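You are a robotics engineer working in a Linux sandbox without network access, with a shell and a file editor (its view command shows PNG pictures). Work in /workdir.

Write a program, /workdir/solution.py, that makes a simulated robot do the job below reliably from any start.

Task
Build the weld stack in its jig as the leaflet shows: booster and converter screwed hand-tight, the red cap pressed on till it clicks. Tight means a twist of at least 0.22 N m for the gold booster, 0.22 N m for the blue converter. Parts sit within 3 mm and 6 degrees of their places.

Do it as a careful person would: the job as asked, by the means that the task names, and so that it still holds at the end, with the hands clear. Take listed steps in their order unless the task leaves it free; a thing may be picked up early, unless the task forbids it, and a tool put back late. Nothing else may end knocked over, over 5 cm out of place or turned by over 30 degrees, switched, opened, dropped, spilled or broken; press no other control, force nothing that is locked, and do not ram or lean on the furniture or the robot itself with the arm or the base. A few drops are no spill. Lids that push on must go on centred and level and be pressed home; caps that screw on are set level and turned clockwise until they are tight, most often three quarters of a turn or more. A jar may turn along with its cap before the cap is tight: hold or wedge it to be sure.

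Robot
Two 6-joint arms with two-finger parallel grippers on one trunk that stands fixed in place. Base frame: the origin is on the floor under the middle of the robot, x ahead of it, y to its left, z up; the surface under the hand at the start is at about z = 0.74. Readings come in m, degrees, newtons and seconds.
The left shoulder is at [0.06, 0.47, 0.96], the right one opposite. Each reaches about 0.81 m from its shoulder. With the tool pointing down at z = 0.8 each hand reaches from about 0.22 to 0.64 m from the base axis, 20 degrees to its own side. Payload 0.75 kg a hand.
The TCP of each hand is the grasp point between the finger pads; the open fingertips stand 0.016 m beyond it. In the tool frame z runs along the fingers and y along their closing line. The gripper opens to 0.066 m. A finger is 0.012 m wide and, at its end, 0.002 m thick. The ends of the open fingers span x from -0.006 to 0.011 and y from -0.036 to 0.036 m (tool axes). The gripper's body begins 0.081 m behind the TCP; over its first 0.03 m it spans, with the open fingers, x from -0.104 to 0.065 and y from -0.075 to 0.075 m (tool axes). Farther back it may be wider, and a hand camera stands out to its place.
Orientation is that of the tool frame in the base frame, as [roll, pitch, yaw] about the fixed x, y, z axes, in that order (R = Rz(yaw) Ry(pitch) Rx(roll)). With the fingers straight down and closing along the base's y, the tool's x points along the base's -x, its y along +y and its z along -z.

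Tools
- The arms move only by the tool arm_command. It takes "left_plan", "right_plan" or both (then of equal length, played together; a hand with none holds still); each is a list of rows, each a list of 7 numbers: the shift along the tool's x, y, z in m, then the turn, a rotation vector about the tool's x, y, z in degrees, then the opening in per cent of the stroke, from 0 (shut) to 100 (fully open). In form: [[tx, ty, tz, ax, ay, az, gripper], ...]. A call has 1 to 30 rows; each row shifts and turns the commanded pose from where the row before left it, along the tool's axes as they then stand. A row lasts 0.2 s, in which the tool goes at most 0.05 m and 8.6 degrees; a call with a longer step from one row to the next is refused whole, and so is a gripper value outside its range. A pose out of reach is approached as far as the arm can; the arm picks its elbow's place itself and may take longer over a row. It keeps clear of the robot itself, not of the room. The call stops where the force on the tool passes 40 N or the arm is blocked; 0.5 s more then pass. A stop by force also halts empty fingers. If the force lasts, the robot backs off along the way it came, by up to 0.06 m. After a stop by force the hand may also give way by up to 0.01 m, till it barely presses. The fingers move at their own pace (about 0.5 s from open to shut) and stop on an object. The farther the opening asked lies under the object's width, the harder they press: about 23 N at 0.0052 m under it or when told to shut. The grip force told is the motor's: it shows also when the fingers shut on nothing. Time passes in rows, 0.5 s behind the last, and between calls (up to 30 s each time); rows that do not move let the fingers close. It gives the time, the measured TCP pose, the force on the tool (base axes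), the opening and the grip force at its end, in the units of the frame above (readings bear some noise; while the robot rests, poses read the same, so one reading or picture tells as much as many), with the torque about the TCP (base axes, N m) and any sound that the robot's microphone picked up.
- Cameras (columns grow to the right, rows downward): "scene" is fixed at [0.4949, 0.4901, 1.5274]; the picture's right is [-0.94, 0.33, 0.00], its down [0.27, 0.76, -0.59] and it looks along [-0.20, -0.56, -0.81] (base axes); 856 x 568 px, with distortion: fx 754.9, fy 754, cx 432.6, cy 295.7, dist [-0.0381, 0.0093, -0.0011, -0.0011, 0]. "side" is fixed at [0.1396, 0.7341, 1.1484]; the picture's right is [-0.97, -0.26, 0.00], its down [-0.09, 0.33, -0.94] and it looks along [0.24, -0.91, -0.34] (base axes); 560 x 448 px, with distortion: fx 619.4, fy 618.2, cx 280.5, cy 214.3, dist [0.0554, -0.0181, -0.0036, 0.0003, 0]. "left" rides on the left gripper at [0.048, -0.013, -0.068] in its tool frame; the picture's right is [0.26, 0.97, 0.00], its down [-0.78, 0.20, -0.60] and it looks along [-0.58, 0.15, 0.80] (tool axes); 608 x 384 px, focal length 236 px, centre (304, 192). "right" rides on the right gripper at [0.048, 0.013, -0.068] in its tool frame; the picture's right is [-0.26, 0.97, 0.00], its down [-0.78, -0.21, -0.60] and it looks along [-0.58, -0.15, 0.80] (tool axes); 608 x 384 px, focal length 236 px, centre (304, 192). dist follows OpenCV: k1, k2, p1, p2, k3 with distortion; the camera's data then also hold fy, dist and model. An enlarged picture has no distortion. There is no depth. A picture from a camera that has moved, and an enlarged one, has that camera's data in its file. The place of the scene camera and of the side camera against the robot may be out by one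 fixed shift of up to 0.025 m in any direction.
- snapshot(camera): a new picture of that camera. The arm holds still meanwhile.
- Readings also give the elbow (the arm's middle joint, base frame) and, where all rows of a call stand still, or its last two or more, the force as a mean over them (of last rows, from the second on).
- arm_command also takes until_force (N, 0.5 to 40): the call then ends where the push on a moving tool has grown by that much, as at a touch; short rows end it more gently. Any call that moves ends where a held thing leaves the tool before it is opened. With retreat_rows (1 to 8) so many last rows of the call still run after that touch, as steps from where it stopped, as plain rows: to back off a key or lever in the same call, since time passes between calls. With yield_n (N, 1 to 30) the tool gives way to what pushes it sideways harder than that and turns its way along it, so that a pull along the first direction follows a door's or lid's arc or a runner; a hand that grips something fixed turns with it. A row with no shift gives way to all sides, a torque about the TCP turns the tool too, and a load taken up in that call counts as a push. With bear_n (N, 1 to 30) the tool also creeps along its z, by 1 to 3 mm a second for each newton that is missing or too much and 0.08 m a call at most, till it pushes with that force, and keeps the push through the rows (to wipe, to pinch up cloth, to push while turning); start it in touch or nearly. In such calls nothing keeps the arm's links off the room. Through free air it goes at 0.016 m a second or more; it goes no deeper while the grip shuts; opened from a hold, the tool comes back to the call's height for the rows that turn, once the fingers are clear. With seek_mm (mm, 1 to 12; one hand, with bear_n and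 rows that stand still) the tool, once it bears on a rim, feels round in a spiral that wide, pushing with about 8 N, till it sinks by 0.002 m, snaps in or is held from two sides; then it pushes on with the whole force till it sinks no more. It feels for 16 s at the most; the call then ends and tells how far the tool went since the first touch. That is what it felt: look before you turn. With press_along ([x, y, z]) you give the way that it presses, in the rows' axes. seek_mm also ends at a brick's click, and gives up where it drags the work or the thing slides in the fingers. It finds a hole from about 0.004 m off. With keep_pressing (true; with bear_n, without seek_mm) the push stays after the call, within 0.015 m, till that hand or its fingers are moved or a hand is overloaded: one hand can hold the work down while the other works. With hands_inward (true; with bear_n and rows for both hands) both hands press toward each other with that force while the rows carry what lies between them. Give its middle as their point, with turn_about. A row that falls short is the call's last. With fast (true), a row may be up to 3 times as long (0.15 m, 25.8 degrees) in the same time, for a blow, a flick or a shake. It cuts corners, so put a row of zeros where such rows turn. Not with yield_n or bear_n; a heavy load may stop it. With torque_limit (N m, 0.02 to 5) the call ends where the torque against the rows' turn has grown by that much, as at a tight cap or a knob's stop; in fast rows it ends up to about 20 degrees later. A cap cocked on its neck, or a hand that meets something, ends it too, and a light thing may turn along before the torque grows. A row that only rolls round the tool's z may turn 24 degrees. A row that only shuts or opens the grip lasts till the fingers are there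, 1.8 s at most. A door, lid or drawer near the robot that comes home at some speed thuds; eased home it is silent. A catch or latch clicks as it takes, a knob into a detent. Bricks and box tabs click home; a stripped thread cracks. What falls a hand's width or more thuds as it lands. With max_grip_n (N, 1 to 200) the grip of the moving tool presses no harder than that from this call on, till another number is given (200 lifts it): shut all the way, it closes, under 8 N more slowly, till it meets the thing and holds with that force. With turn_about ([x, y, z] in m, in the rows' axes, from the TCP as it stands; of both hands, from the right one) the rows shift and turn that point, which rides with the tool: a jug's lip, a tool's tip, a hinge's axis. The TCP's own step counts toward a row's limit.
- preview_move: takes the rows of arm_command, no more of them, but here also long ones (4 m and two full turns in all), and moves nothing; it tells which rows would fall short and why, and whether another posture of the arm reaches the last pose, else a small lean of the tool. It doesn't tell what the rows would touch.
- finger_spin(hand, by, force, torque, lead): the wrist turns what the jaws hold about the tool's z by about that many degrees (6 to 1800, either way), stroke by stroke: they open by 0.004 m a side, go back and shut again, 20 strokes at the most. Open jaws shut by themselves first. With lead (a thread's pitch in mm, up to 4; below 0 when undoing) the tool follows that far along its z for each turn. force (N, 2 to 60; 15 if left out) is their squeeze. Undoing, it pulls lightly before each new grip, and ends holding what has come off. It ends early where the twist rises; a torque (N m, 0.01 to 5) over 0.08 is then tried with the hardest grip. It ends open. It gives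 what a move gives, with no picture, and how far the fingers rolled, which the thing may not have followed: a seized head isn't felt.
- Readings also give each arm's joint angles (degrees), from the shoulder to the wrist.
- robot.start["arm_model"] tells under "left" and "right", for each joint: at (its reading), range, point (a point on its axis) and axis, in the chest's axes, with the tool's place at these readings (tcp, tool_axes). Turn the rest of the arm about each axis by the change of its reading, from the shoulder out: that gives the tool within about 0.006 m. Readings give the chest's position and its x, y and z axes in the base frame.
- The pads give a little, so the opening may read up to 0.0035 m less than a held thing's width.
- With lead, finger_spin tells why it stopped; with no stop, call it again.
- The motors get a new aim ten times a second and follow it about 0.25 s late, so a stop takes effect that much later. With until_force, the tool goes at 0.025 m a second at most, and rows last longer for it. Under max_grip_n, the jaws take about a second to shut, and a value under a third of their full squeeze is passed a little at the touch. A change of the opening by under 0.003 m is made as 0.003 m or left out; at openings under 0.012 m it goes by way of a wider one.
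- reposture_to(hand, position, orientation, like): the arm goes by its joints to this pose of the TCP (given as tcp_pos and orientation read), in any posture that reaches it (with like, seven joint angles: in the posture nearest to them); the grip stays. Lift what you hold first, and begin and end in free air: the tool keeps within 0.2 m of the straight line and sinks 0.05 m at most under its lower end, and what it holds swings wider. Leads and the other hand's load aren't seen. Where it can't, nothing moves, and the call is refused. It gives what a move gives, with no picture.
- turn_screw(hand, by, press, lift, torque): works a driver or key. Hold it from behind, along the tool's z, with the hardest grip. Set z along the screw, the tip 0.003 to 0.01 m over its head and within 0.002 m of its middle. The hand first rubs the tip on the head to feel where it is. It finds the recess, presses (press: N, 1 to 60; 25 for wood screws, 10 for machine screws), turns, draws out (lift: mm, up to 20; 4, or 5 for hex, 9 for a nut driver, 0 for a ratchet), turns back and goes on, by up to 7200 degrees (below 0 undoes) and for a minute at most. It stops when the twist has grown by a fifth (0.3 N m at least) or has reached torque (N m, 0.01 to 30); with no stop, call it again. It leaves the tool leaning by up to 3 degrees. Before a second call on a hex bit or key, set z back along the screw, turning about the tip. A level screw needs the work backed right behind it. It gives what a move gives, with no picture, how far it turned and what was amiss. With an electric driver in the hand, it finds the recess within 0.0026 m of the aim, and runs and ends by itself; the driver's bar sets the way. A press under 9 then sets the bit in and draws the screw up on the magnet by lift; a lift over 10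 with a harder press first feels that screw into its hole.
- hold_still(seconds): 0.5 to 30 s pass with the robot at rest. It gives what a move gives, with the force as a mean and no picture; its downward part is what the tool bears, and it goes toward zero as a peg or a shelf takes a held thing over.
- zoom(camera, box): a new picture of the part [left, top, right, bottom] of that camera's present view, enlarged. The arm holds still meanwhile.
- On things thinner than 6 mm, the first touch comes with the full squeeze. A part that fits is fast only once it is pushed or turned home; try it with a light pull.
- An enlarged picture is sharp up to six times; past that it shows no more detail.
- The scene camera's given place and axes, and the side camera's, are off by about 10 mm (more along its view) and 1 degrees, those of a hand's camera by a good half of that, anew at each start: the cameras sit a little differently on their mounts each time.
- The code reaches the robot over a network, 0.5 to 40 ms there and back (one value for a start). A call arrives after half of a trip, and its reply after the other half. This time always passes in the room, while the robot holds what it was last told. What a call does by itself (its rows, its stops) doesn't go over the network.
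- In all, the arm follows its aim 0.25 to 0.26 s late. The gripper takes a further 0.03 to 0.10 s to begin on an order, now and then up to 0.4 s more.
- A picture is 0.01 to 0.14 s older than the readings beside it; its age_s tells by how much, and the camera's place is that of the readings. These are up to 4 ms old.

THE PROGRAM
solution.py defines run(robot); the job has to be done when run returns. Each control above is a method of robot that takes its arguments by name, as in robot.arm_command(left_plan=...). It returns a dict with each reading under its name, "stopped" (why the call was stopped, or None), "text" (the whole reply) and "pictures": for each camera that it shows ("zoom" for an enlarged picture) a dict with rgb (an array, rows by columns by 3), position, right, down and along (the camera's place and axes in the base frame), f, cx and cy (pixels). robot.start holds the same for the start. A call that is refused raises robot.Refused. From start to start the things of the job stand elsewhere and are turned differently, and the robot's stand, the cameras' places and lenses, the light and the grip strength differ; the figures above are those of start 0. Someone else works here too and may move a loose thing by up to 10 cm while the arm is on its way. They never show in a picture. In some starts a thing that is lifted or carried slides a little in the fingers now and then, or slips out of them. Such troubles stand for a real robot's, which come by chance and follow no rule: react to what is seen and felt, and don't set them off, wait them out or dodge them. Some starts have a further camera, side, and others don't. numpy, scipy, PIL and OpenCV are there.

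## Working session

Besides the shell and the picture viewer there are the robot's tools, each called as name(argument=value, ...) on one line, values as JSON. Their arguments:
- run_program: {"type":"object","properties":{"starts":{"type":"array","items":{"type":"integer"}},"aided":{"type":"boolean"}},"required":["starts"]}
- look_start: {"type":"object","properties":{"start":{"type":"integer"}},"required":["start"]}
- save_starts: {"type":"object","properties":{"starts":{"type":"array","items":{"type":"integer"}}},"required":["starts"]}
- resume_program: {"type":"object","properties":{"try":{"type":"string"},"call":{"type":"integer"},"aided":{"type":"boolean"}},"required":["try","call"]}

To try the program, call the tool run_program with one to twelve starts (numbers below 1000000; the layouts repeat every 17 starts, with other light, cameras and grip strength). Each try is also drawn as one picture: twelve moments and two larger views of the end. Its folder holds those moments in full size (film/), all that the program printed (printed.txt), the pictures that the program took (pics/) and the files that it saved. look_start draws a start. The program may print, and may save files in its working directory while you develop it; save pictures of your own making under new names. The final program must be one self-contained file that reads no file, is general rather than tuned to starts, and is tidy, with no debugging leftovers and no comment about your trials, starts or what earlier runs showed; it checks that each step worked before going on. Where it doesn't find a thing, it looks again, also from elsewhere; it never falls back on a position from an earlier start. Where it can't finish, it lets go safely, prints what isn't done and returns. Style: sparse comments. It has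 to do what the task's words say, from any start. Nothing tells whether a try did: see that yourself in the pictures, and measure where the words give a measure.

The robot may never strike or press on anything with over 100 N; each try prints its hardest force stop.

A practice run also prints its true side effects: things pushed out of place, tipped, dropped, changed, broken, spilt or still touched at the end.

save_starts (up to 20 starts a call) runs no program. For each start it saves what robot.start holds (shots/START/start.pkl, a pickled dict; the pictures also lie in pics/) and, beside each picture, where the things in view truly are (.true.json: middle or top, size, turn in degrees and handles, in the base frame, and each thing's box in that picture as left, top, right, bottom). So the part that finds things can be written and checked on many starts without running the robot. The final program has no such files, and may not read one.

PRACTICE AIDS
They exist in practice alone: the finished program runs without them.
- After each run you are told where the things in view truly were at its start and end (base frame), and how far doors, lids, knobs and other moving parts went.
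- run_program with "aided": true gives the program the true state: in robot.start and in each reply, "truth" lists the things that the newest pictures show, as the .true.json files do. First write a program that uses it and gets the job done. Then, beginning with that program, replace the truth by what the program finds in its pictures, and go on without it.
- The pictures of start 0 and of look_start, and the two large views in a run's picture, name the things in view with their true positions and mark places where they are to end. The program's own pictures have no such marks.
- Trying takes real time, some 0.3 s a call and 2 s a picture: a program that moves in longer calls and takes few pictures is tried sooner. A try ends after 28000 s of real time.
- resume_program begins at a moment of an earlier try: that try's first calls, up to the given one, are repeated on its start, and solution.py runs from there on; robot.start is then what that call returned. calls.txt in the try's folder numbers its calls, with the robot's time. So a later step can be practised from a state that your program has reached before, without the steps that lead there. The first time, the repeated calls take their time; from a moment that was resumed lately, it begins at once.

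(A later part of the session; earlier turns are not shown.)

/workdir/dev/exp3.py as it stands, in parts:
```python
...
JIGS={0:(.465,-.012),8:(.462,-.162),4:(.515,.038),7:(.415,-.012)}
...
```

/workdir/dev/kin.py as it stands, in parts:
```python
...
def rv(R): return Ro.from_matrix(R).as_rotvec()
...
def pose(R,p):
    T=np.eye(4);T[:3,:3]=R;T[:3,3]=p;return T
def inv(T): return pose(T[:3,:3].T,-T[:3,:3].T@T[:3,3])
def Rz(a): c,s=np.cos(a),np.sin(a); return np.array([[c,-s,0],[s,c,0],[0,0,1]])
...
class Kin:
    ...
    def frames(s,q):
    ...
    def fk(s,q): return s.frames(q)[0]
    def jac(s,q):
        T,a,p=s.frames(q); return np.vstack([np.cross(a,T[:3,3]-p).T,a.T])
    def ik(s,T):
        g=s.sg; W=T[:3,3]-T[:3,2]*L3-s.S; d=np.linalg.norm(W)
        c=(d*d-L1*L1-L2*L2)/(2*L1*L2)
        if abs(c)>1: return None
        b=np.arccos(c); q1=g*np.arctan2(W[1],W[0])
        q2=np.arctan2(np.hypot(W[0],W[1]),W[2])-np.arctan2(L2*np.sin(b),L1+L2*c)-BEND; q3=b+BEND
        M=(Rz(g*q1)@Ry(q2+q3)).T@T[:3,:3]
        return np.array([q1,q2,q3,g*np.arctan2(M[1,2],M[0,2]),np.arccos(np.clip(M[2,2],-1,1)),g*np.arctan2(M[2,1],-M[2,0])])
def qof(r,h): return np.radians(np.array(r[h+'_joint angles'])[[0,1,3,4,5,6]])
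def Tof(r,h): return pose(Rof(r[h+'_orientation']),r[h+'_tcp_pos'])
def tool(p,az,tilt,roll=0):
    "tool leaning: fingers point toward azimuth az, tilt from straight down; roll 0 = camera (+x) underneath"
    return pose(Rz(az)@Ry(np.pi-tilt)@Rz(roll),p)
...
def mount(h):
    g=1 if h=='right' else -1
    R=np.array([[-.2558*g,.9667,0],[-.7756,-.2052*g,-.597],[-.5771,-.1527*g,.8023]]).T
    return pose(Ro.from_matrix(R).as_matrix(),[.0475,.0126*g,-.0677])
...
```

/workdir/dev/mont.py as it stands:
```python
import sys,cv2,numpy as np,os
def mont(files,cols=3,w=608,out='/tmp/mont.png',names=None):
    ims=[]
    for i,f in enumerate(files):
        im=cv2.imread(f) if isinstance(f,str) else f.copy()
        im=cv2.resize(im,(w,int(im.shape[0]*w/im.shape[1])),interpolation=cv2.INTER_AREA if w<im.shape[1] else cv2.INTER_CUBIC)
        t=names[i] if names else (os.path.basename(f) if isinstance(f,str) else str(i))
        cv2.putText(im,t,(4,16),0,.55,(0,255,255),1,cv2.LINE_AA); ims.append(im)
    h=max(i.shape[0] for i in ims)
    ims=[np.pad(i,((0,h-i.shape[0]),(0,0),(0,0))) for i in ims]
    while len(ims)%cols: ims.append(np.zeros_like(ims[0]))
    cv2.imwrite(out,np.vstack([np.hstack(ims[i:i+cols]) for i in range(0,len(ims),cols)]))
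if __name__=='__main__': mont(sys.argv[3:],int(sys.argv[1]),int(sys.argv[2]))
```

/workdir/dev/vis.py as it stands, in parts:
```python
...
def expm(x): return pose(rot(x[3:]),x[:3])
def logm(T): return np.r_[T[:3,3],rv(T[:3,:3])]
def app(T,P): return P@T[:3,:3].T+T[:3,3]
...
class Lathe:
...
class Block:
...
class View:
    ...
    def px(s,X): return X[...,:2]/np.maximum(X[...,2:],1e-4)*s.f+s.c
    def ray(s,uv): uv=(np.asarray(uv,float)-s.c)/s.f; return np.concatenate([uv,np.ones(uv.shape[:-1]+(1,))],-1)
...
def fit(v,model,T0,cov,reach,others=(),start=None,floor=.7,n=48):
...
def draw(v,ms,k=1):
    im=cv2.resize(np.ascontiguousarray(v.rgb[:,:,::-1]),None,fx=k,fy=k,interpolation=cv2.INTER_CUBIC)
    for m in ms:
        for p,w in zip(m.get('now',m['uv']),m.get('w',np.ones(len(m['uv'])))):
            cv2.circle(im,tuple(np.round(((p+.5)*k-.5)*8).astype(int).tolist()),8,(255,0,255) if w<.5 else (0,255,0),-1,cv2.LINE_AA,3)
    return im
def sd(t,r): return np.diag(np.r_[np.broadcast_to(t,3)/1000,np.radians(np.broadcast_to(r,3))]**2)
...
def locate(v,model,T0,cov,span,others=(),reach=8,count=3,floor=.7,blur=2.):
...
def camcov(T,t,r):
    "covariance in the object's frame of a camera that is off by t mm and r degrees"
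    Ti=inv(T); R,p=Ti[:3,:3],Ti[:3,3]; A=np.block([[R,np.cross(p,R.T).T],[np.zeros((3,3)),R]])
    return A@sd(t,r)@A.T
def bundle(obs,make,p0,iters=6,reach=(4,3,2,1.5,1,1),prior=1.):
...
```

run_program(starts=[0,8,7,17])

```text
start 0: the program ran to its end; ended at 227 s after 254 calls; force stops 0; side effects: none; picture: runs/006_start0/film.png
truly, at the start (base frame, m): silver horn middle [0.361, 0.04, 0.778], turned 89.0 degrees; copper washer middle [0.545, 0.14, 0.756], turned -84.0 degrees; black mounting ring middle [0.323, 0.185, 0.747], turned 24.0 degrees; copper washer middle [0.551, 0.082, 0.756], turned -84.0 degrees; gold booster middle [0.548, -0.131, 0.761], turned -93.0 degrees; blue converter middle [0.45, -0.147, 0.761], turned 111.0 degrees; red dust cap middle [0.361, -0.085, 0.748], turned 89.0 degrees; washer holder middle [0.548, 0.111, 0.749], turned -84.0 degrees; leaflet middle [0.71, -0.041, 0.873], turned -87.0 degrees
truly, at the end (base frame, m): silver horn middle [0.361, 0.04, 0.778], turned 89.0 degrees; copper washer middle [0.545, 0.14, 0.756], turned -84.0 degrees; black mounting ring middle [0.323, 0.185, 0.747], turned 24.0 degrees; copper washer middle [0.551, 0.082, 0.756], turned -84.0 degrees; gold booster middle [0.548, -0.131, 0.761], turned -93.0 degrees; blue converter middle [0.45, -0.147, 0.761], turned 111.0 degrees; red dust cap middle [0.361, -0.085, 0.748], turned 89.0 degrees
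100 0.066 0.1
70 0.046 0.1
45 0.0299 0.0
20 0.013 0.1
0 0.0 18.5
100 0.066 0.2
70 0.046 0.1
45 0.0299 0.1
20 0.013 0.0
0 0.0 18.0

start 8: the program ran to its end; ended at 217 s after 254 calls; force stops 0; side effects: none; picture: runs/006_start8/film.png
truly, at the start (base frame, m): silver horn middle [0.335, 0.103, 0.778], turned 173.0 degrees; copper washer middle [0.465, 0.099, 0.756], turned -85.0 degrees; black mounting ring middle [0.35, -0.049, 0.747], turned 147.0 degrees; copper washer middle [0.471, 0.042, 0.756], turned -85.0 degrees; gold booster middle [0.576, -0.104, 0.761], turned 120.0 degrees; blue converter middle [0.29, -0.144, 0.761], turned 125.0 degrees; red dust cap middle [0.305, -0.247, 0.748], turned 32.0 degrees; washer holder middle [0.468, 0.071, 0.749], turned -85.0 degrees; leaflet middle [0.733, -0.121, 0.873], turned -90.0 degrees
truly, at the end (base frame, m): silver horn middle [0.335, 0.103, 0.778], turned 173.0 degrees; copper washer middle [0.465, 0.099, 0.756], turned -85.0 degrees; black mounting ring middle [0.35, -0.049, 0.747], turned 147.0 degrees; copper washer middle [0.471, 0.042, 0.756], turned -85.0 degrees; gold booster middle [0.576, -0.104, 0.761], turned 120.0 degrees; blue converter middle [0.29, -0.144, 0.761], turned 125.0 degrees; red dust cap middle [0.305, -0.247, 0.748], turned 32.0 degrees
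100 0.066 0.1
70 0.046 0.1
45 0.0299 0.0
20 0.0131 0.0
0 0.0 21.1
100 0.066 0.0
70 0.046 0.0
45 0.0299 0.0
20 0.0131 0.0
0 0.0 21.4

start 7: the program ran to its end; ended at 220 s after 254 calls; force stops 0; side effects: none; picture: runs/006_start7/film.png
truly, at the start (base frame, m): silver horn middle [0.497, -0.033, 0.778], turned -61.0 degrees; copper washer middle [0.391, 0.185, 0.756], turned -74.0 degrees; black mounting ring middle [0.289, 0.161, 0.747], turned 25.0 degrees; copper washer middle [0.406, 0.129, 0.756], turned -74.0 degrees; gold booster middle [0.431, -0.257, 0.761], turned 25.0 degrees; blue converter middle [0.474, -0.139, 0.761], turned 33.0 degrees; red dust cap middle [0.257, -0.338, 0.748], turned 32.0 degrees; washer holder middle [0.399, 0.157, 0.749], turned -74.0 degrees; leaflet middle [0.654, 0.084, 0.873], turned -91.0 degrees
truly, at the end (base frame, m): silver horn middle [0.497, -0.033, 0.778], turned -61.0 degrees; copper washer middle [0.391, 0.185, 0.756], turned -74.0 degrees; black mounting ring middle [0.289, 0.161, 0.747], turned 25.0 degrees; copper washer middle [0.406, 0.129, 0.756], turned -74.0 degrees; gold booster middle [0.431, -0.257, 0.761], turned 25.0 degrees; blue converter middle [0.474, -0.139, 0.761], turned 33.0 degrees; red dust cap middle [0.257, -0.338, 0.748], turned 32.0 degrees; washer holder middle [0.399, 0.157, 0.749], turned -74.0 degrees
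100 0.066 0.1
70 0.0459 0.1
45 0.03 0.0
20 0.0129 0.1
0 0.0 22.2
100 0.066 0.0
70 0.0459 0.1
45 0.03 0.1
20 0.0129 0.1
0 0.0 22.0

start 17: the program ran to its end; ended at 220 s after 254 calls; force stops 0; side effects: none; picture: runs/006_start17/film.png
truly, at the start (base frame, m): silver horn middle [0.361, 0.04, 0.778], turned 89.0 degrees; copper washer middle [0.545, 0.14, 0.756], turned -84.0 degrees; black mounting ring middle [0.323, 0.185, 0.747], turned 24.0 degrees; copper washer middle [0.551, 0.082, 0.756], turned -84.0 degrees; gold booster middle [0.548, -0.131, 0.761], turned -93.0 degrees; blue converter middle [0.45, -0.147, 0.761], turned 111.0 degrees; red dust cap middle [0.361, -0.085, 0.748], turned 89.0 degrees; washer holder middle [0.548, 0.111, 0.749], turned -84.0 degrees; leaflet middle [0.71, -0.041, 0.873], turned -87.0 degrees
truly, at the end (base frame, m): silver horn middle [0.361, 0.04, 0.778], turned 89.0 degrees; copper washer middle [0.545, 0.14, 0.756], turned -84.0 degrees; black mounting ring middle [0.323, 0.185, 0.747], turned 24.0 degrees; copper washer middle [0.551, 0.082, 0.756], turned -84.0 degrees; gold booster middle [0.548, -0.131, 0.761], turned -93.0 degrees; blue converter middle [0.45, -0.147, 0.761], turned 111.0 degrees; red dust cap middle [0.361, -0.085, 0.748], turned 89.0 degrees
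100 0.0659 0.1
70 0.046 0.1
45 0.03 0.0
20 0.0129 0.0
0 0.0 25.5
100 0.0659 0.0
70 0.046 0.0
45 0.03 0.1
20 0.0129 0.0
0 0.0 26.2
```

```bash
cd /workdir; cat > dev/ana1.py <<'E'
import sys,time; sys.path.insert(0,'/workdir/dev')
from vis import *; import pickle; from mont import mont
from exp3 import JIGS
from scipy.optimize import least_squares
def jig(p=np.array([45.24,28.86,29.43,29.17,13.77,9.62,70,46,59.46,33.79,4.92])*1.01):
    a,b,h,c,d,h1,e,f,sx,sy,sr=p
    return [Block([(0,0,0),(e,f,0),(e,f,h1-1),(e-1,f-1,h1),(0,0,h1)],skip=(2,3)),Block([(c,d,h1),(a,b,h1),(a,b,h),(c,d,h)])]+[Lathe([(0,h1),(sr,h1),(sr-.5,h1+1),(0,h1+2)],(i*sx,j*sy),skip=(2,)) for i in(1,-1) for j in(1,-1)]
if __name__=='__main__':
  out={}
  for sn in(0,8,7,17):
    log=pickle.load(open(f'/workdir/runs/006_start{sn}/log.pkl','rb')); J0=pose(Rz(np.pi/2),[*JIGS[sn%17],.74]); M=jig()
    for h in('right','left'):
        rows=[]; prev=None; k=Kin(h)
        for z in log:
            if z['kind']=='go' and z['hand']==h: prev,cur=(cur if 'cur' in dir() else None),qof(z,h)
            if z['kind']!='zoom' or z['hand']!=h: continue
            v=View(z['pictures']['zoom']); v.mask=cv2.dilate((cv2.GaussianBlur(v.rgb,(0,0),2).max(2)<35).astype(np.uint8),np.ones((7,7)))>0
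            T0=inv(v.T)@J0
            rs=[locate(v,M,T0@pose(Rz(a),[0,0,0]),camcov(T0,10,4),v.f*.16,reach=16) for a in(-.1,0,.1)]
            T,H,q,m=max(rs,key=lambda r:r[2])
            rows.append(dict(T=T,H=H,q=q,n=len(m['i']),cam=v.T,read=z['read'],cmd=z['cmd'],prev=prev))
        print(sn,h,np.round([r['q'] for r in rows],2)); out[sn,h]=rows
  pickle.dump(out,open('/tmp/cal.pkl','wb'))
E
python3 dev/ana1.py
```

```text
0 right [0.76 0.81 0.78 0.78 0.79 0.79 0.77 0.76 0.76 0.76 0.74 0.79 0.77 0.78 0.83 0.84 0.7  0.64 0.82 0.8  0.82 0.82 0.81 0.51 0.79 0.67 0.77 0.78 0.8  0.82 0.8  0.8  0.76 0.76 0.81 0.83]
0 left [0.81 0.82 0.81 0.78 0.82 0.76 0.81 0.76 0.66 0.82 0.81 0.82 0.8  0.82 0.8  0.79 0.82 0.78 0.78 0.75 0.82 0.79 0.7  0.8  0.79 0.77 0.78 0.82 0.71 0.77 0.78 0.78 0.76 0.81 0.6  0.83]
8 right [0.8  0.79 0.82 0.8  0.79 0.8  0.81 0.78 0.79 0.8  0.79 0.78 0.8  0.81 0.73 0.8  0.83 0.81 0.82 0.82 0.81 0.79 0.79 0.82 0.82 0.81 0.82 0.78 0.8  0.79 0.81 0.8  0.81 0.78 0.76 0.78]
8 left [0.75 0.79 0.78 0.78 0.79 0.76 0.78 0.77 0.79 0.77 0.78 0.76 0.78 0.79 0.79 0.78 0.8  0.79 0.78 0.78 0.78 0.76 0.78 0.78 0.78 0.78 0.73 0.8  0.79 0.77 0.7  0.78 0.8  0.79 0.76 0.8 ]
7 right [0.81 0.81 0.82 0.79 0.73 0.74 0.75 0.73 0.77 0.75 0.75 0.76 0.74 0.66 0.77 0.78 0.75 0.78 0.8  0.66 0.79 0.76 0.8  0.79 0.76 0.73 0.81 0.74 0.75 0.73 0.74 0.74 0.76 0.71 0.74 0.75]
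7 left [0.77 0.8  0.8  0.76 0.75 0.77 0.78 0.79 0.79 0.8  0.78 0.82 0.78 0.79 0.8  0.78 0.81 0.8  0.72 0.7  0.81 0.77 0.79 0.81 0.78 0.82 0.78 0.76 0.76 0.75 0.75 0.75 0.81 0.77 0.79 0.35]
17 right [0.79 0.77 0.78 0.76 0.76 0.77 0.75 0.74 0.75 0.72 0.75 0.77 0.75 0.76 0.81 0.82 0.73 0.64 0.79 0.79 0.78 0.82 0.43 0.31 0.77 0.68 0.57 0.77 0.79 0.79 0.78 0.78 0.74 0.75 0.8  0.81]
17 left [0.7  0.81 0.8  0.78 0.79 0.78 0.8  0.7  0.63 0.81 0.44 0.8  0.77 0.81 0.8  0.77 0.81 0.73 0.75 0.74 0.81 0.78 0.73 0.8  0.79 0.79 0.78 0.8  0.7  0.78 0.8  0.78 0.75 0.79 0.66 0.8 ]
```

```bash
cd /workdir; cat > dev/ana2.py <<'E'
import sys,time; sys.path.insert(0,'/workdir/dev')
from vis import *; import pickle
from exp3 import JIGS
from scipy.optimize import least_squares
out=pickle.load(open('/tmp/cal.pkl','rb'))
def qfine(k,r,h,cam=None):
    q=qof(r,h); T=Tof(r,h)
    for _ in range(2):
        F=k.fk(q); e=np.r_[T[:3,3]-F[:3,3],rv(T[:3,:3]@F[:3,:3].T)]; W=np.r_[[1/1e-4]*3,[1/8e-4]*3]; J=k.jac(q)*W[:,None]
        q=q+np.linalg.solve(J.T@J+np.eye(6)/6e-4**2,J.T@(e*W)+(qof(r,h)-q)/6e-4**2)
    return q
def grav(k,q):
    T,a,p=k.frames(q); E,W=p[2],p[3]
    ms=[(.8,(k.S+E)/2,2),(.7,(E+W)/2,3),(.9,W+T[:3,2]*.075,6)]
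    return np.array([sum(m*9.81*np.cross(c-p[j],[0,0,-1.])@a[j] for m,c,n in ms if j<n) for j in range(6)])
D={}
for (sn,h),rows in out.items():
    k=Kin(h); rows=[r for r in rows if r['q']>.68]
    for r in rows:
        r['qq']=qfine(k,r['read'],h); r['g']=grav(k,r['qq']); r['e']=k.ik(r['cmd'])-r['qq']; r['dir']=np.sign(r['qq']-r['prev']) if r['prev'] is not None else np.zeros(6)
    D[sn,h]=rows
def solve(sn,h,feats,verbose=True):
    k=Kin(h); rows=D[sn,h]; X=mount(h); F=np.array([feats(r) for r in rows]); nf=F.shape[2]
    def res(x,raw=False):
        J=pose(Rz(np.pi/2),[*JIGS[sn%17],.74]); o=[]
        for r,f in zip(rows,F):
            C=expm(x[12:18])@k.fk(r['qq']+x[:6]+f@x[19:])@X@expm(x[6:12]); T=r['T'].copy(); T[:3,3]*=1+x[18]
            E=inv(J)@C@T; e=logm(E); o.append(np.r_[e[:3]*1000,np.degrees(e[3:])*3])
        if raw: return np.array(o)
        return np.r_[np.ravel(o),x[:6]/.1,x[6:9]/.01,x[9:12]/.03,x[12:14]/.01,x[14:17]/[.001,.001,.001],x[17]/.02,x[18]/.02,x[19:]/.1]
    s=least_squares(res,np.zeros(19+nf),loss='soft_l1',f_scale=1); x=s.x; e=res(x,True)
    if verbose: print(sn,h[0],'rms',(1.48*np.median(abs(e),0)/[1,1,1,3,3,3]).round(2),'dq',np.degrees(x[:6]).round(1),'X',(x[6:9]*1000).round(1),np.degrees(x[9:12]).round(1),'B',(x[12:15]*1000).round(1),'sc %.3f'%x[18],'f',np.degrees(x[19:]).round(2))
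    return x,e
if __name__=='__main__':
  for name,f in dict(none=lambda r:np.zeros((6,0)),grav=lambda r:np.diag(r['g'])[:,1:5],gravsign=lambda r:np.c_[np.diag(r['g'])[:,1:5],np.diag(r['dir'])]).items():
    print(name)
    for sn,h in D: solve(sn,h,f)
E
python3 dev/ana2.py
```

```text
none
0 r rms [0.32 0.31 0.38 0.27 0.13 0.09] dq [ 0.5  0.1 -0.3 -0.4 -2.3  0.7] X [ 1.4  1.5 -3.5] [0.  0.2 0.2] B [-5.6  0.1 -0.4] sc -0.034 f []
0 l rms [0.23 0.25 0.33 0.31 0.19 0.1 ] dq [-1.2 -0.2  0.1  3.5  1.2  4.6] X [1.4 5.6 9.2] [ 0.5 -0.1 -0.5] B [ 2.2  0.7 -0.2] sc -0.032 f []
8 r rms [0.27 0.24 0.37 0.35 0.19 0.07] dq [-1.3 -0.2 -0.2  4.9  0.4 -1.9] X [-3.5  1.1  6.5] [ 0.1 -0.  -0.1] B [-1.5 -3.9 -0.2] sc -0.032 f []
8 l rms [0.42 0.35 0.39 0.27 0.08 0.09] dq [ 0.4  0.  -0.2  0.5 -1.2 -0.2] X [ 4.9 -0.3  1.2] [ 0.8 -0.1 -0.2] B [-4.8  0.1 -1.1] sc -0.031 f []
7 r rms [0.34 0.28 0.42 0.24 0.17 0.07] dq [ 0.3  0.2 -0.1 -1.6  0.6  2.7] X [-2.3 -3.3  2.2] [-0.2 -0.2  0.2] B [ 0.7 -0.8 -0.6] sc -0.033 f []
7 l rms [0.24 0.31 0.32 0.53 0.15 0.09] dq [-0.  -0.3 -0.4  2.5 -1.3  2.5] X [-3.3 -0.4 -7.3] [ 0.4  0.  -0.1] B [-7.9 -2.3  0.2] sc -0.033 f []
17 r rms [0.37 0.29 0.5  0.34 0.12 0.07] dq [ 0.5  0.1 -0.2 -0.4 -2.3  0.4] X [  2.   -0.3 -10.5] [ 0.  -0.1 -0.1] B [-5.4 -0.5 -0.4] sc -0.032 f []
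17 l rms [0.27 0.22 0.26 0.27 0.18 0.09] dq [-1.2 -0.2  0.1  3.5  1.2  3.9] X [-3.6  3.7 -9.6] [-0.2 -0.1 -0.3] B [ 1.9  0.6 -0. ] sc -0.031 f []
grav
0 r rms [0.31 0.25 0.42 0.31 0.13 0.09] dq [ 0.4 -0.1 -0.3 -0.4 -2.4  0.6] X [ 1.4  0.9 -2.9] [-0.   0.3  0.2] B [-5.2  0.4 -0. ] sc -0.035 f [ 0.01  0.05  0.37 -0.06]
0 l rms [0.27 0.18 0.32 0.3  0.19 0.09] dq [-1.2 -0.7  0.3  3.5  1.1  4.6] X [1.5 5.3 9.4] [ 0.5 -0.1 -0.5] B [ 2.5 -0.1 -0.4] sc -0.032 f [ 0.03  0.01  0.24 -0.04]
8 r rms [0.28 0.28 0.45 0.29 0.16 0.06] dq [-1.4 -0.6  0.1  4.9  0.4 -1.8] X [-3.7  1.4  5.7] [ 0.1 -0.  -0.1] B [-0.9 -3.4 -1.4] sc -0.033 f [ 0.04 -0.02 -0.1  -0.32]
8 l rms [0.33 0.33 0.32 0.24 0.09 0.08] dq [ 0.4  0.1 -0.6  0.5 -1.3 -0.2] X [ 4.8 -0.8  1.8] [ 0.7 -0.1 -0.2] B [-4.9  0.2 -0.4] sc -0.031 f [-0.02  0.1   0.36  0.11]
7 r rms [0.31 0.41 0.53 0.22 0.15 0.07] dq [ 0.3 -0.1 -0.6 -1.6  0.6  2.7] X [-2.3 -3.8  2.7] [-0.3 -0.1  0.2] B [ 1.  -0.2 -0.5] sc -0.034 f [ 0.01  0.2   0.28 -0.17]
7 l rms [0.34 0.25 0.52 0.53 0.16 0.11] dq [-0.1 -0.5 -0.7  2.5 -1.3  2.5] X [-3.3 -0.8 -7.1] [ 0.3  0.  -0.1] B [-7.3 -3.2  0.4] sc -0.034 f [ 0.01  0.15  0.26 -0.1 ]
17 r rms [0.36 0.23 0.57 0.27 0.12 0.08] dq [ 0.4 -0.4 -0.3 -0.4 -2.4  0.3] X [ 2.  -1.3 -9.5] [-0.1 -0.1 -0.1] B [-4.9  0.3 -0. ] sc -0.034 f [ 0.02  0.13  0.51 -0.03]
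17 l rms [0.27 0.19 0.29 0.25 0.21 0.09] dq [-1.2 -0.7  0.5  3.5  1.1  3.9] X [-3.5  3.5 -9.5] [-0.2 -0.1 -0.3] B [ 2.2 -0.2 -0.2] sc -0.031 f [ 0.03 -0.02  0.23 -0.02]
gravsign
0 r rms [0.29 0.24 0.41 0.31 0.12 0.08] dq [ 0.4 -0.1 -0.2 -0.4 -2.3  0.7] X [ 1.4  0.8 -2.8] [-0.   0.3  0.2] B [-5.1  0.4 -0. ] sc -0.035 f [ 0.01  0.05  0.37 -0.03  0.    0.   -0.01 -0.01 -0.   -0.  ]
0 l rms [0.26 0.19 0.33 0.29 0.19 0.1 ] dq [-1.2 -0.7  0.3  3.5  1.1  4.6] X [1.5 5.2 9.6] [ 0.5 -0.1 -0.5] B [ 2.7 -0.1 -0.4] sc -0.032 f [ 0.03  0.03  0.24 -0.03  0.01 -0.01 -0.01 -0.   -0.01  0.01]
8 r rms [0.31 0.32 0.31 0.27 0.17 0.08] dq [-1.4 -0.6  0.1  4.9  0.4 -1.8] X [-3.7  1.5  5.5] [ 0.1 -0.  -0.1] B [-0.8 -3.4 -1.5] sc -0.032 f [ 0.04  0.   -0.15 -0.29  0.01  0.02  0.02  0.    0.01  0.03]
8 l rms [0.36 0.34 0.32 0.25 0.09 0.08] dq [ 0.4  0.1 -0.6  0.5 -1.3 -0.2] X [ 4.8 -0.8  1.9] [ 0.7 -0.1 -0.2] B [-4.9  0.2 -0.4] sc -0.031 f [-0.02  0.11  0.39  0.19 -0.   -0.   -0.01  0.01  0.01  0.01]
7 r rms [0.33 0.3  0.47 0.22 0.14 0.05] dq [ 0.3 -0.2 -0.5 -1.6  0.6  2.7] X [-2.3 -3.7  2.6] [-0.3 -0.2  0.2] B [ 1.2 -0.2 -0.5] sc -0.033 f [ 0.02  0.19  0.26 -0.16  0.02 -0.01 -0.    0.01  0.01 -0.03]
7 l rms [0.35 0.41 0.49 0.51 0.16 0.09] dq [-0.1 -0.5 -0.6  2.5 -1.3  2.5] X [-3.3 -0.8 -7.2] [ 0.3  0.  -0.1] B [-7.1 -3.3  0.3] sc -0.034 f [ 0.01  0.13  0.3  -0.06  0.01  0.01  0.01  0.    0.03 -0.02]
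17 r rms [0.37 0.31 0.5  0.27 0.13 0.08] dq [ 0.4 -0.3 -0.3 -0.4 -2.4  0.3] X [ 2.  -1.4 -9.4] [-0.1 -0.1 -0.1] B [-4.9  0.5 -0. ] sc -0.034 f [ 0.02  0.13  0.53  0.02  0.    0.01 -0.02  0.01 -0.01  0.  ]
17 l rms [0.25 0.24 0.35 0.23 0.22 0.11] dq [-1.2 -0.8  0.4  3.5  1.1  3.9] X [-3.5  3.4 -9.4] [-0.2 -0.1 -0.3] B [ 2.3 -0.3 -0.2] sc -0.031 f [ 0.03 -0.    0.24 -0.02  0.01  0.   -0.01  0.    0.    0.01]
```

```bash
cd /workdir; cat > /tmp/m.py <<'E'
import sys,time; sys.path.insert(0,'/workdir/dev')
from vis import *; import pickle; from mont import mont
out=pickle.load(open('/tmp/cal.pkl','rb'))
def make(p):
    a,b,h,c,d,h1,e,f,sx,sy,sr,sz=p; sx=58.
    return [Block([(0,0,0),(e,f,0),(e,f,h1-1),(e-1,f-1,h1),(0,0,h1)],skip=(2,3)),Block([(c,d,h1),(a,b,h1),(a,b,h),(c,d,h)])]+[Lathe([(0,h1),(sr,h1+sz),(sr-.5,h1+1+sz),(0,h1+2)],(i*sx,j*sy),skip=(2,)) for i in(1,-1) for j in(1,-1)]
p0=np.r_[np.array([45.24,28.86,29.43,29.17,13.77,9.62,70,46,59.46,33.79,4.92])*58/59.46,0]
for sn,h in [(0,'right'),(8,'left'),(7,'right'),(17,'left')]:
    log=pickle.load(open(f'/workdir/runs/006_start{sn}/log.pkl','rb'))
    zs=[z for z in log if z['kind']=='zoom' and z['hand']==h]
    for fs in (1,.99,1.01) if sn in(0,8) else (1,):
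        obs=[]
        for z,r in zip(zs,out[sn,h]):
            if r['q']<.76: continue
            v=View(z['pictures']['zoom']); v.f*=fs; T=r['T'].copy(); T[:3,3]*=58/59.46/1.01; T[2,3]*=fs; obs.append([v,T])
        p,s=bundle(obs,make,p0,reach=(3,2,1.5,1,1,1))
        rs=[fit(v,make(p),T,sd(10,10),2,floor=1)[3] for v,T in obs]
        print(sn,h,fs,p.round(2),'q',np.mean([m['w'].mean() for m in rs]).round(4),'rms',np.sqrt(np.mean([(m['w']*m['r']**2).sum()/m['w'].sum() for m in rs])).round(4))
print(s)
v,T=obs[5]; m=fit(v,make(p),T,sd(10,10),2,floor=1)[3]; cv2.imwrite('/tmp/mont.png',draw(v,[m],3))
E
python3 /tmp/m.py
```

```text
0 right 1 [44.07 28.06 29.05 28.5  13.47  9.14 68.06 44.77 58.   32.94  4.76  1.22] q 0.8322 rms 0.3614
0 right 0.99 [44.08 28.05 29.15 28.52 13.47  9.24 68.04 44.71 58.   32.92  4.76  1.24] q 0.8317 rms 0.3714
0 right 1.01 [44.05 28.06 28.99 28.48 13.46  9.07 68.1  44.82 58.   32.95  4.76  1.18] q 0.8302 rms 0.3743
8 left 1 [44.16 28.2  28.89 28.34 13.44  8.95 67.67 45.03 58.   33.09  4.75  1.13] q 0.8305 rms 0.3454
8 left 0.99 [44.18 28.21 29.1  28.36 13.46  9.19 67.81 44.94 58.   33.08  4.75  1.11] q 0.8285 rms 0.3546
8 left 1.01 [44.13 28.18 28.84 28.31 13.42  8.9  67.58 45.05 58.   33.1   4.76  1.11] q 0.8301 rms 0.3614
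7 right 1 [44.13 28.15 29.16 28.4  13.33  9.31 68.2  44.67 58.   32.91  4.73  1.  ] q 0.8298 rms 0.4443
17 left 1 [44.14 28.11 28.65 28.43 13.38  8.74 67.93 44.95 58.   32.92  4.71  1.15] q 0.8329 rms 0.3575
[ 0.0375  0.0417  0.1861  0.0363  0.0384  0.197   0.0741  0.0692 10.      0.0384  0.019   0.0894]
```

View /tmp/mont.png

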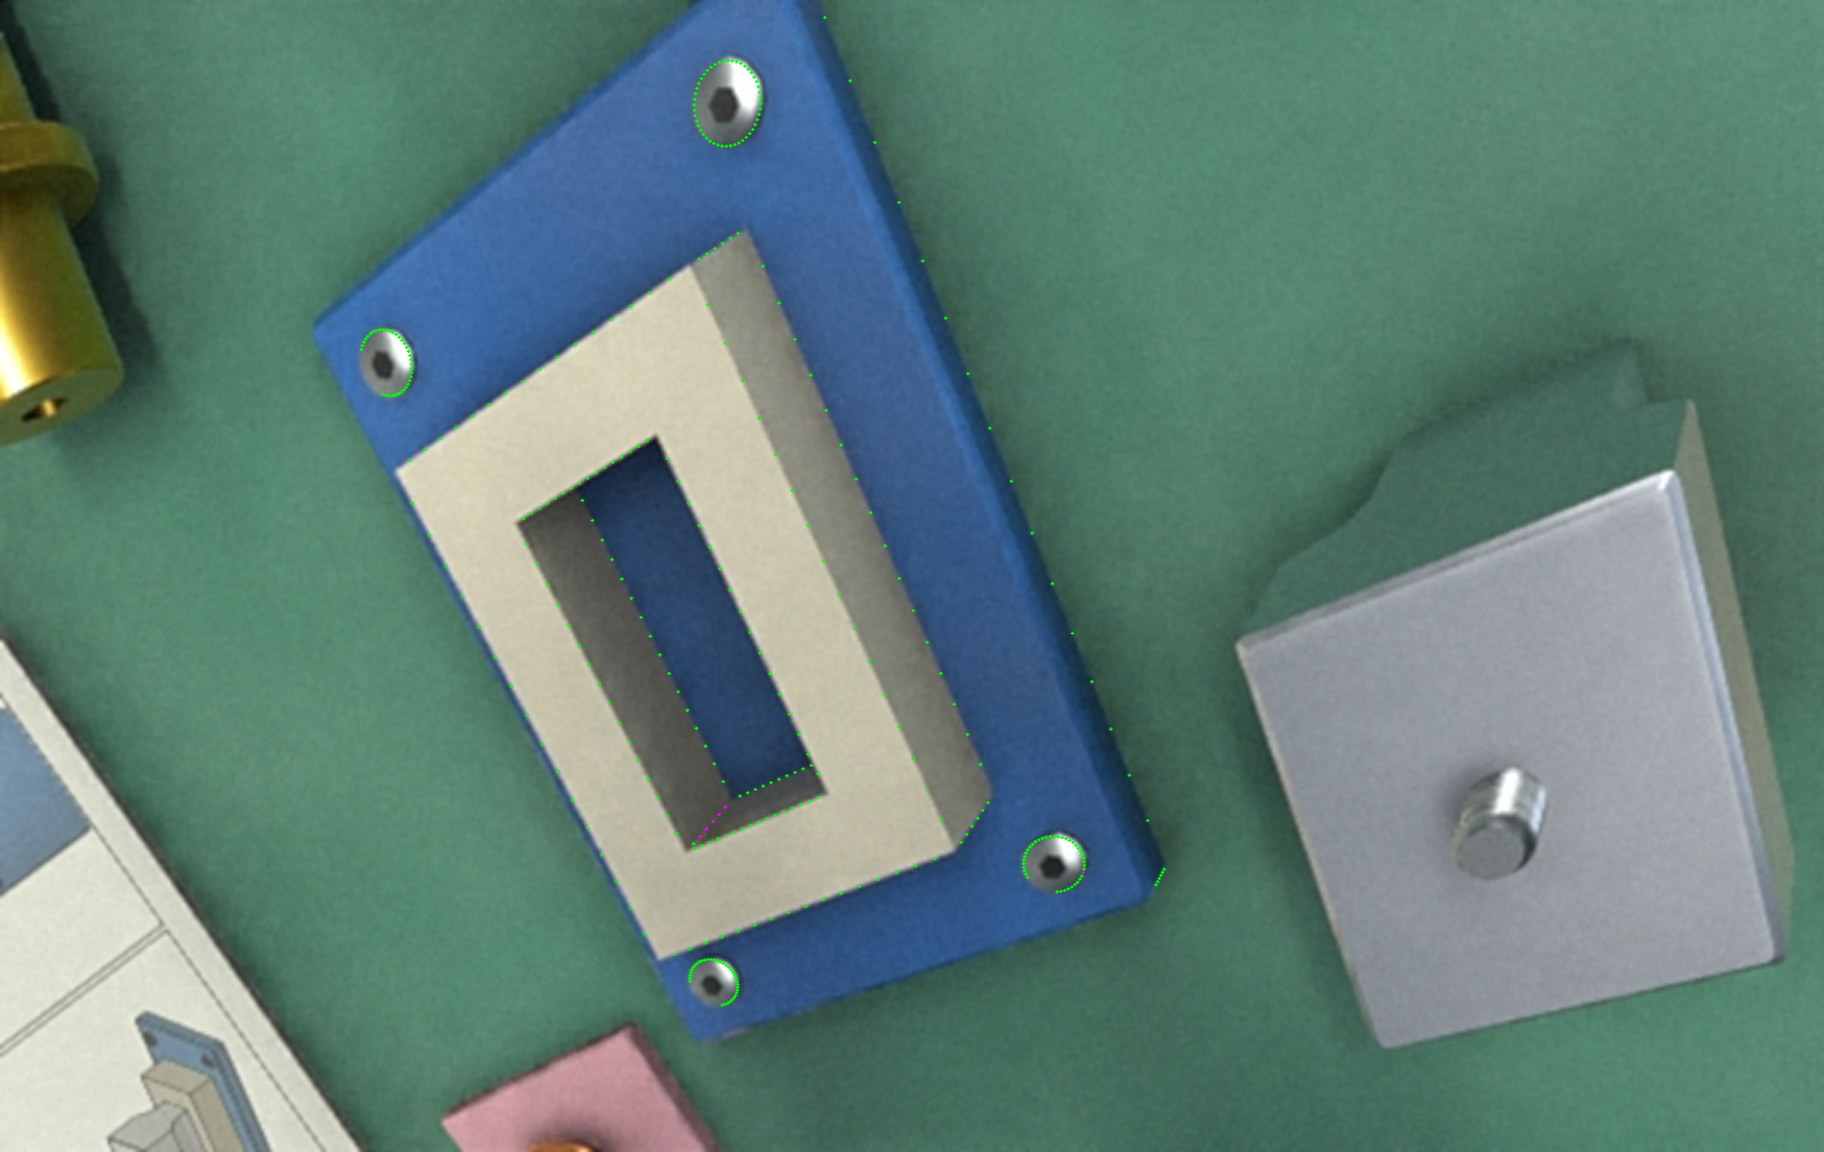

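```bash
cd /workdir
cat > /tmp/m.py <<'E'
import sys,time; sys.path.insert(0,'/workdir/dev')
from vis import *; import pickle; from mont import mont
log=pickle.load(open(f'/workdir/runs/006_start0/log.pkl','rb'))
ims=[]
for z in log:
    if z['kind'] in('fing','fingz') and z['hand']=='right' and z['read']['right_opening']>.02 or z['kind']=='fingz' and z['hand']=='right':
        P=list(z['pictures'].values())[0]; im=(255*(P['rgb'][:,:,::-1]/255.)**.55).astype(np.uint8); ims.append(im)
mont([ims[0],ims[1],ims[4],ims[5],ims[6],ims[7]],2,912)
E
python3 /tmp/m.py
```

```text
(no output)
```

View /tmp/mont.png

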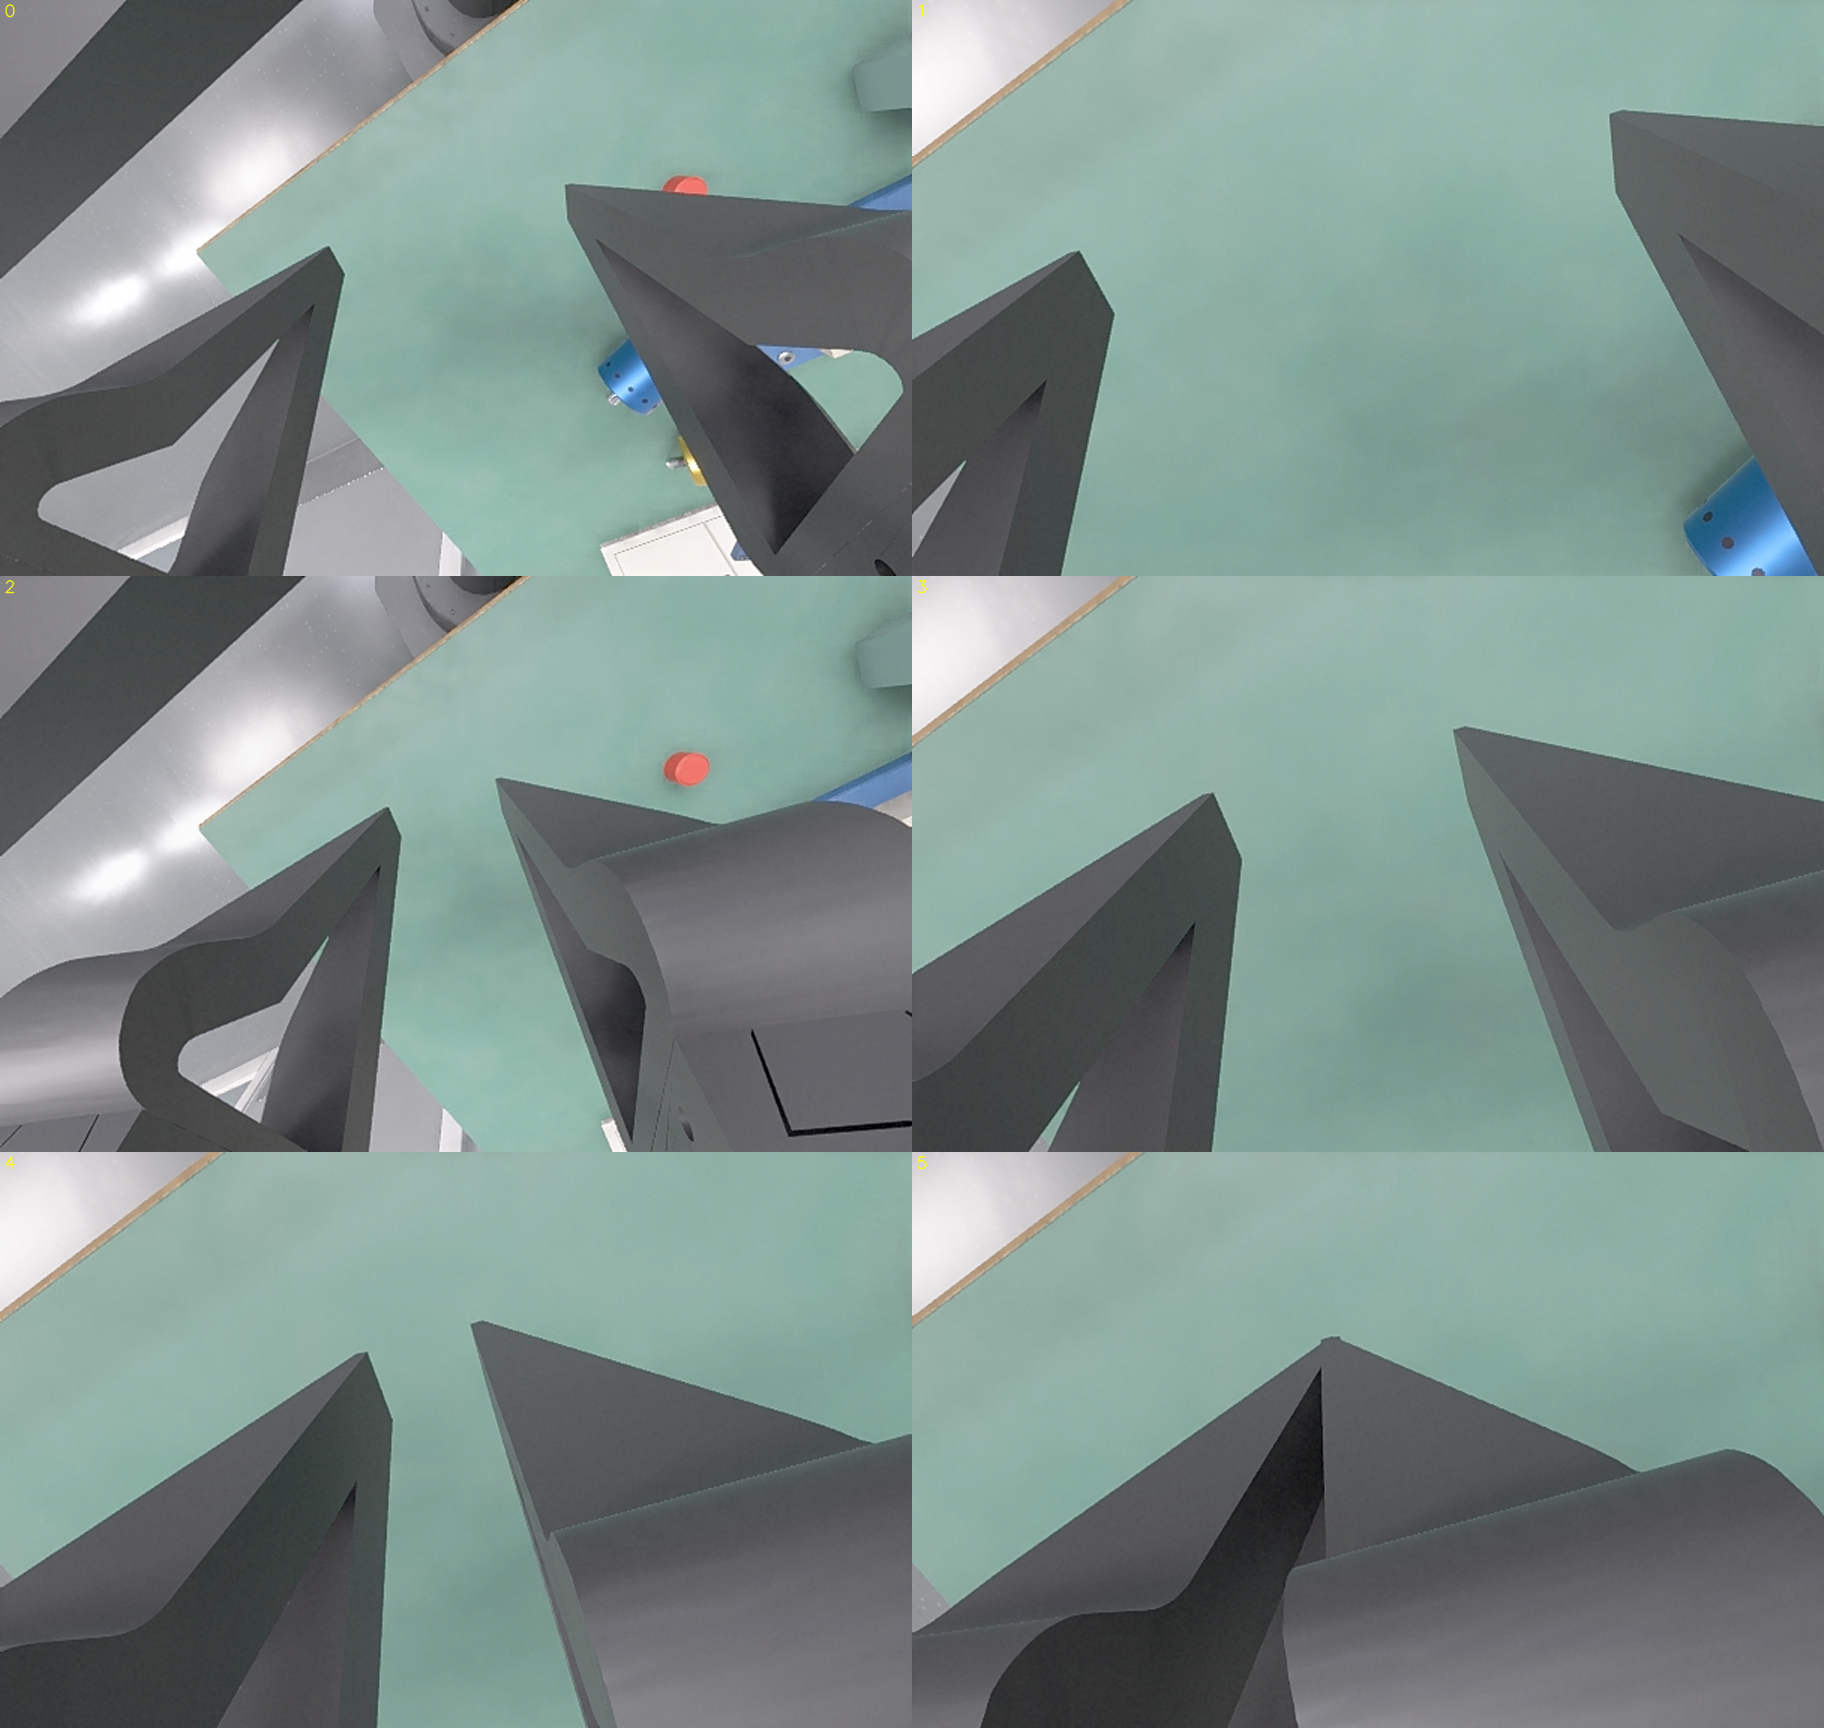

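```bash
cd /workdir; cat > /tmp/m.py <<'E'
import sys,time; sys.path.insert(0,'/workdir/dev')
from vis import *; import pickle; from mont import mont
from scipy.optimize import least_squares
log=pickle.load(open(f'/workdir/runs/006_start0/log.pkl','rb'))
V={(z['kind'],round(z['read']['right_opening']*1000)):View(list(z['pictures'].values())[0]) for z in log if z['kind'] in('fing','fingz') and z['hand']=='right'}
X=mount('right')@expm(np.array([1.4,1.5,-3.5,0,3.5,3.5])/1000); Xi=inv(X)
def tri(kind,g,a,b):
    def res(p): return np.r_[V[kind,66].px(app(Xi,p/1000+[0,g*.033,0]))-a,V[kind,30].px(app(Xi,p/1000+[0,g*.015,0]))-b]
    s=least_squares(res,np.zeros(3)); return s.x.round(1),np.abs(s.fun).max().round(1)
for n,g,a,b in [('A',-1,(111.3,167.3),(200.7,144.7)),('B',-1,(134.7,209.3),(220,188.7)),('H',-1,(89.3,253.3),(188.7,230.7)),('A',1,(464.7,76),(360.7,102.7)),('A2',1,(473.3,73.3),(369.3,100)),('B',1,(469.3,128),(370.7,150)),('H',1,(511.3,156),(392,182.7))]:
    print(n,g,tri('fingz',g,np.array(a),np.array(b)))
for n,g,a,b in [('knee',-1,(106.7,250),(183.3,234)),('hk',-1,(115.3,296.7),(186.7,284)),('hk',1,(500,230),(393,249)),('hb',1,(517,369),(422,377))]: print(n,g,tri('fing',g,np.array(a),np.array(b)))
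def line(g,a0,a1,b0,b1):
    n1=np.cross(*V['fing',66].ray(np.array([a0,a1])/1.5))@X[:3,:3].T; n2=np.cross(*V['fing',30].ray(np.array([b0,b1])/1.5))@X[:3,:3].T
    c1=X[:3,3]-[0,g*.033,0];c2=X[:3,3]-[0,g*.015,0]
    return [ (np.linalg.solve([n1,n2,[0,0,1]],[n1@c1,n2@c2,z])*1000).round(1) for z in(.016,-.03)]
print('inner -x',line(-1,(344,274),(283,576),(401,260),(368,576)),line(1,(568,220),(760,576),(504,234),(620,576)))
print('outer +x',line(-1,(328,246),(80,385),(388,231),(170,364)),line(1,(574,183),(840,206),(503,201),(700,244)))
print('inner +x',line(-1,(328,247),(160,375),(388,232),(275,351)))
E
python3 /tmp/m.py
```

```text
A -1 (array([ 8.5,  0. , 16.2]), np.float64(0.2))
B -1 (array([-1.3,  0.3, 15.9]), np.float64(0.3))
H -1 (array([ 2.3, -1.7, -1.6]), np.float64(0.2))
A 1 (array([ 8.9,  0. , 16.3]), np.float64(0.4))
A2 1 (array([ 8.8,  1.6, 16.8]), np.float64(0.4))
B 1 (array([-0.8,  0. , 16.3]), np.float64(0.5))
H 1 (array([ 2.6,  2. , -1.2]), np.float64(0.0))
knee -1 (array([ 20.6,  -2.5, -39. ]), np.float64(0.2))
hk -1 (array([ 10. ,  -6.5, -42.8]), np.float64(0.4))
hk 1 (array([ 10.7,   6.4, -43.1]), np.float64(0.5))
hb 1 (array([-16.8,   7.7, -55.2]), np.float64(0.2))
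inner -x [array([-1.3,  0.2, 16. ]), array([-19.2,  -5.1, -30. ])] [array([-3.2,  1. , 16. ]), array([-14.8,   4.2, -30. ])]
outer +x [array([ 8.4, -0.2, 16. ]), array([ 14.8, -31.2, -30. ])] [array([ 9.5,  1. , 16. ]), array([ 18.7,  21.1, -30. ])]
inner +x [array([ 8.2, -0.1, 16. ]), array([ 18.5,  -2.3, -30. ])]
```

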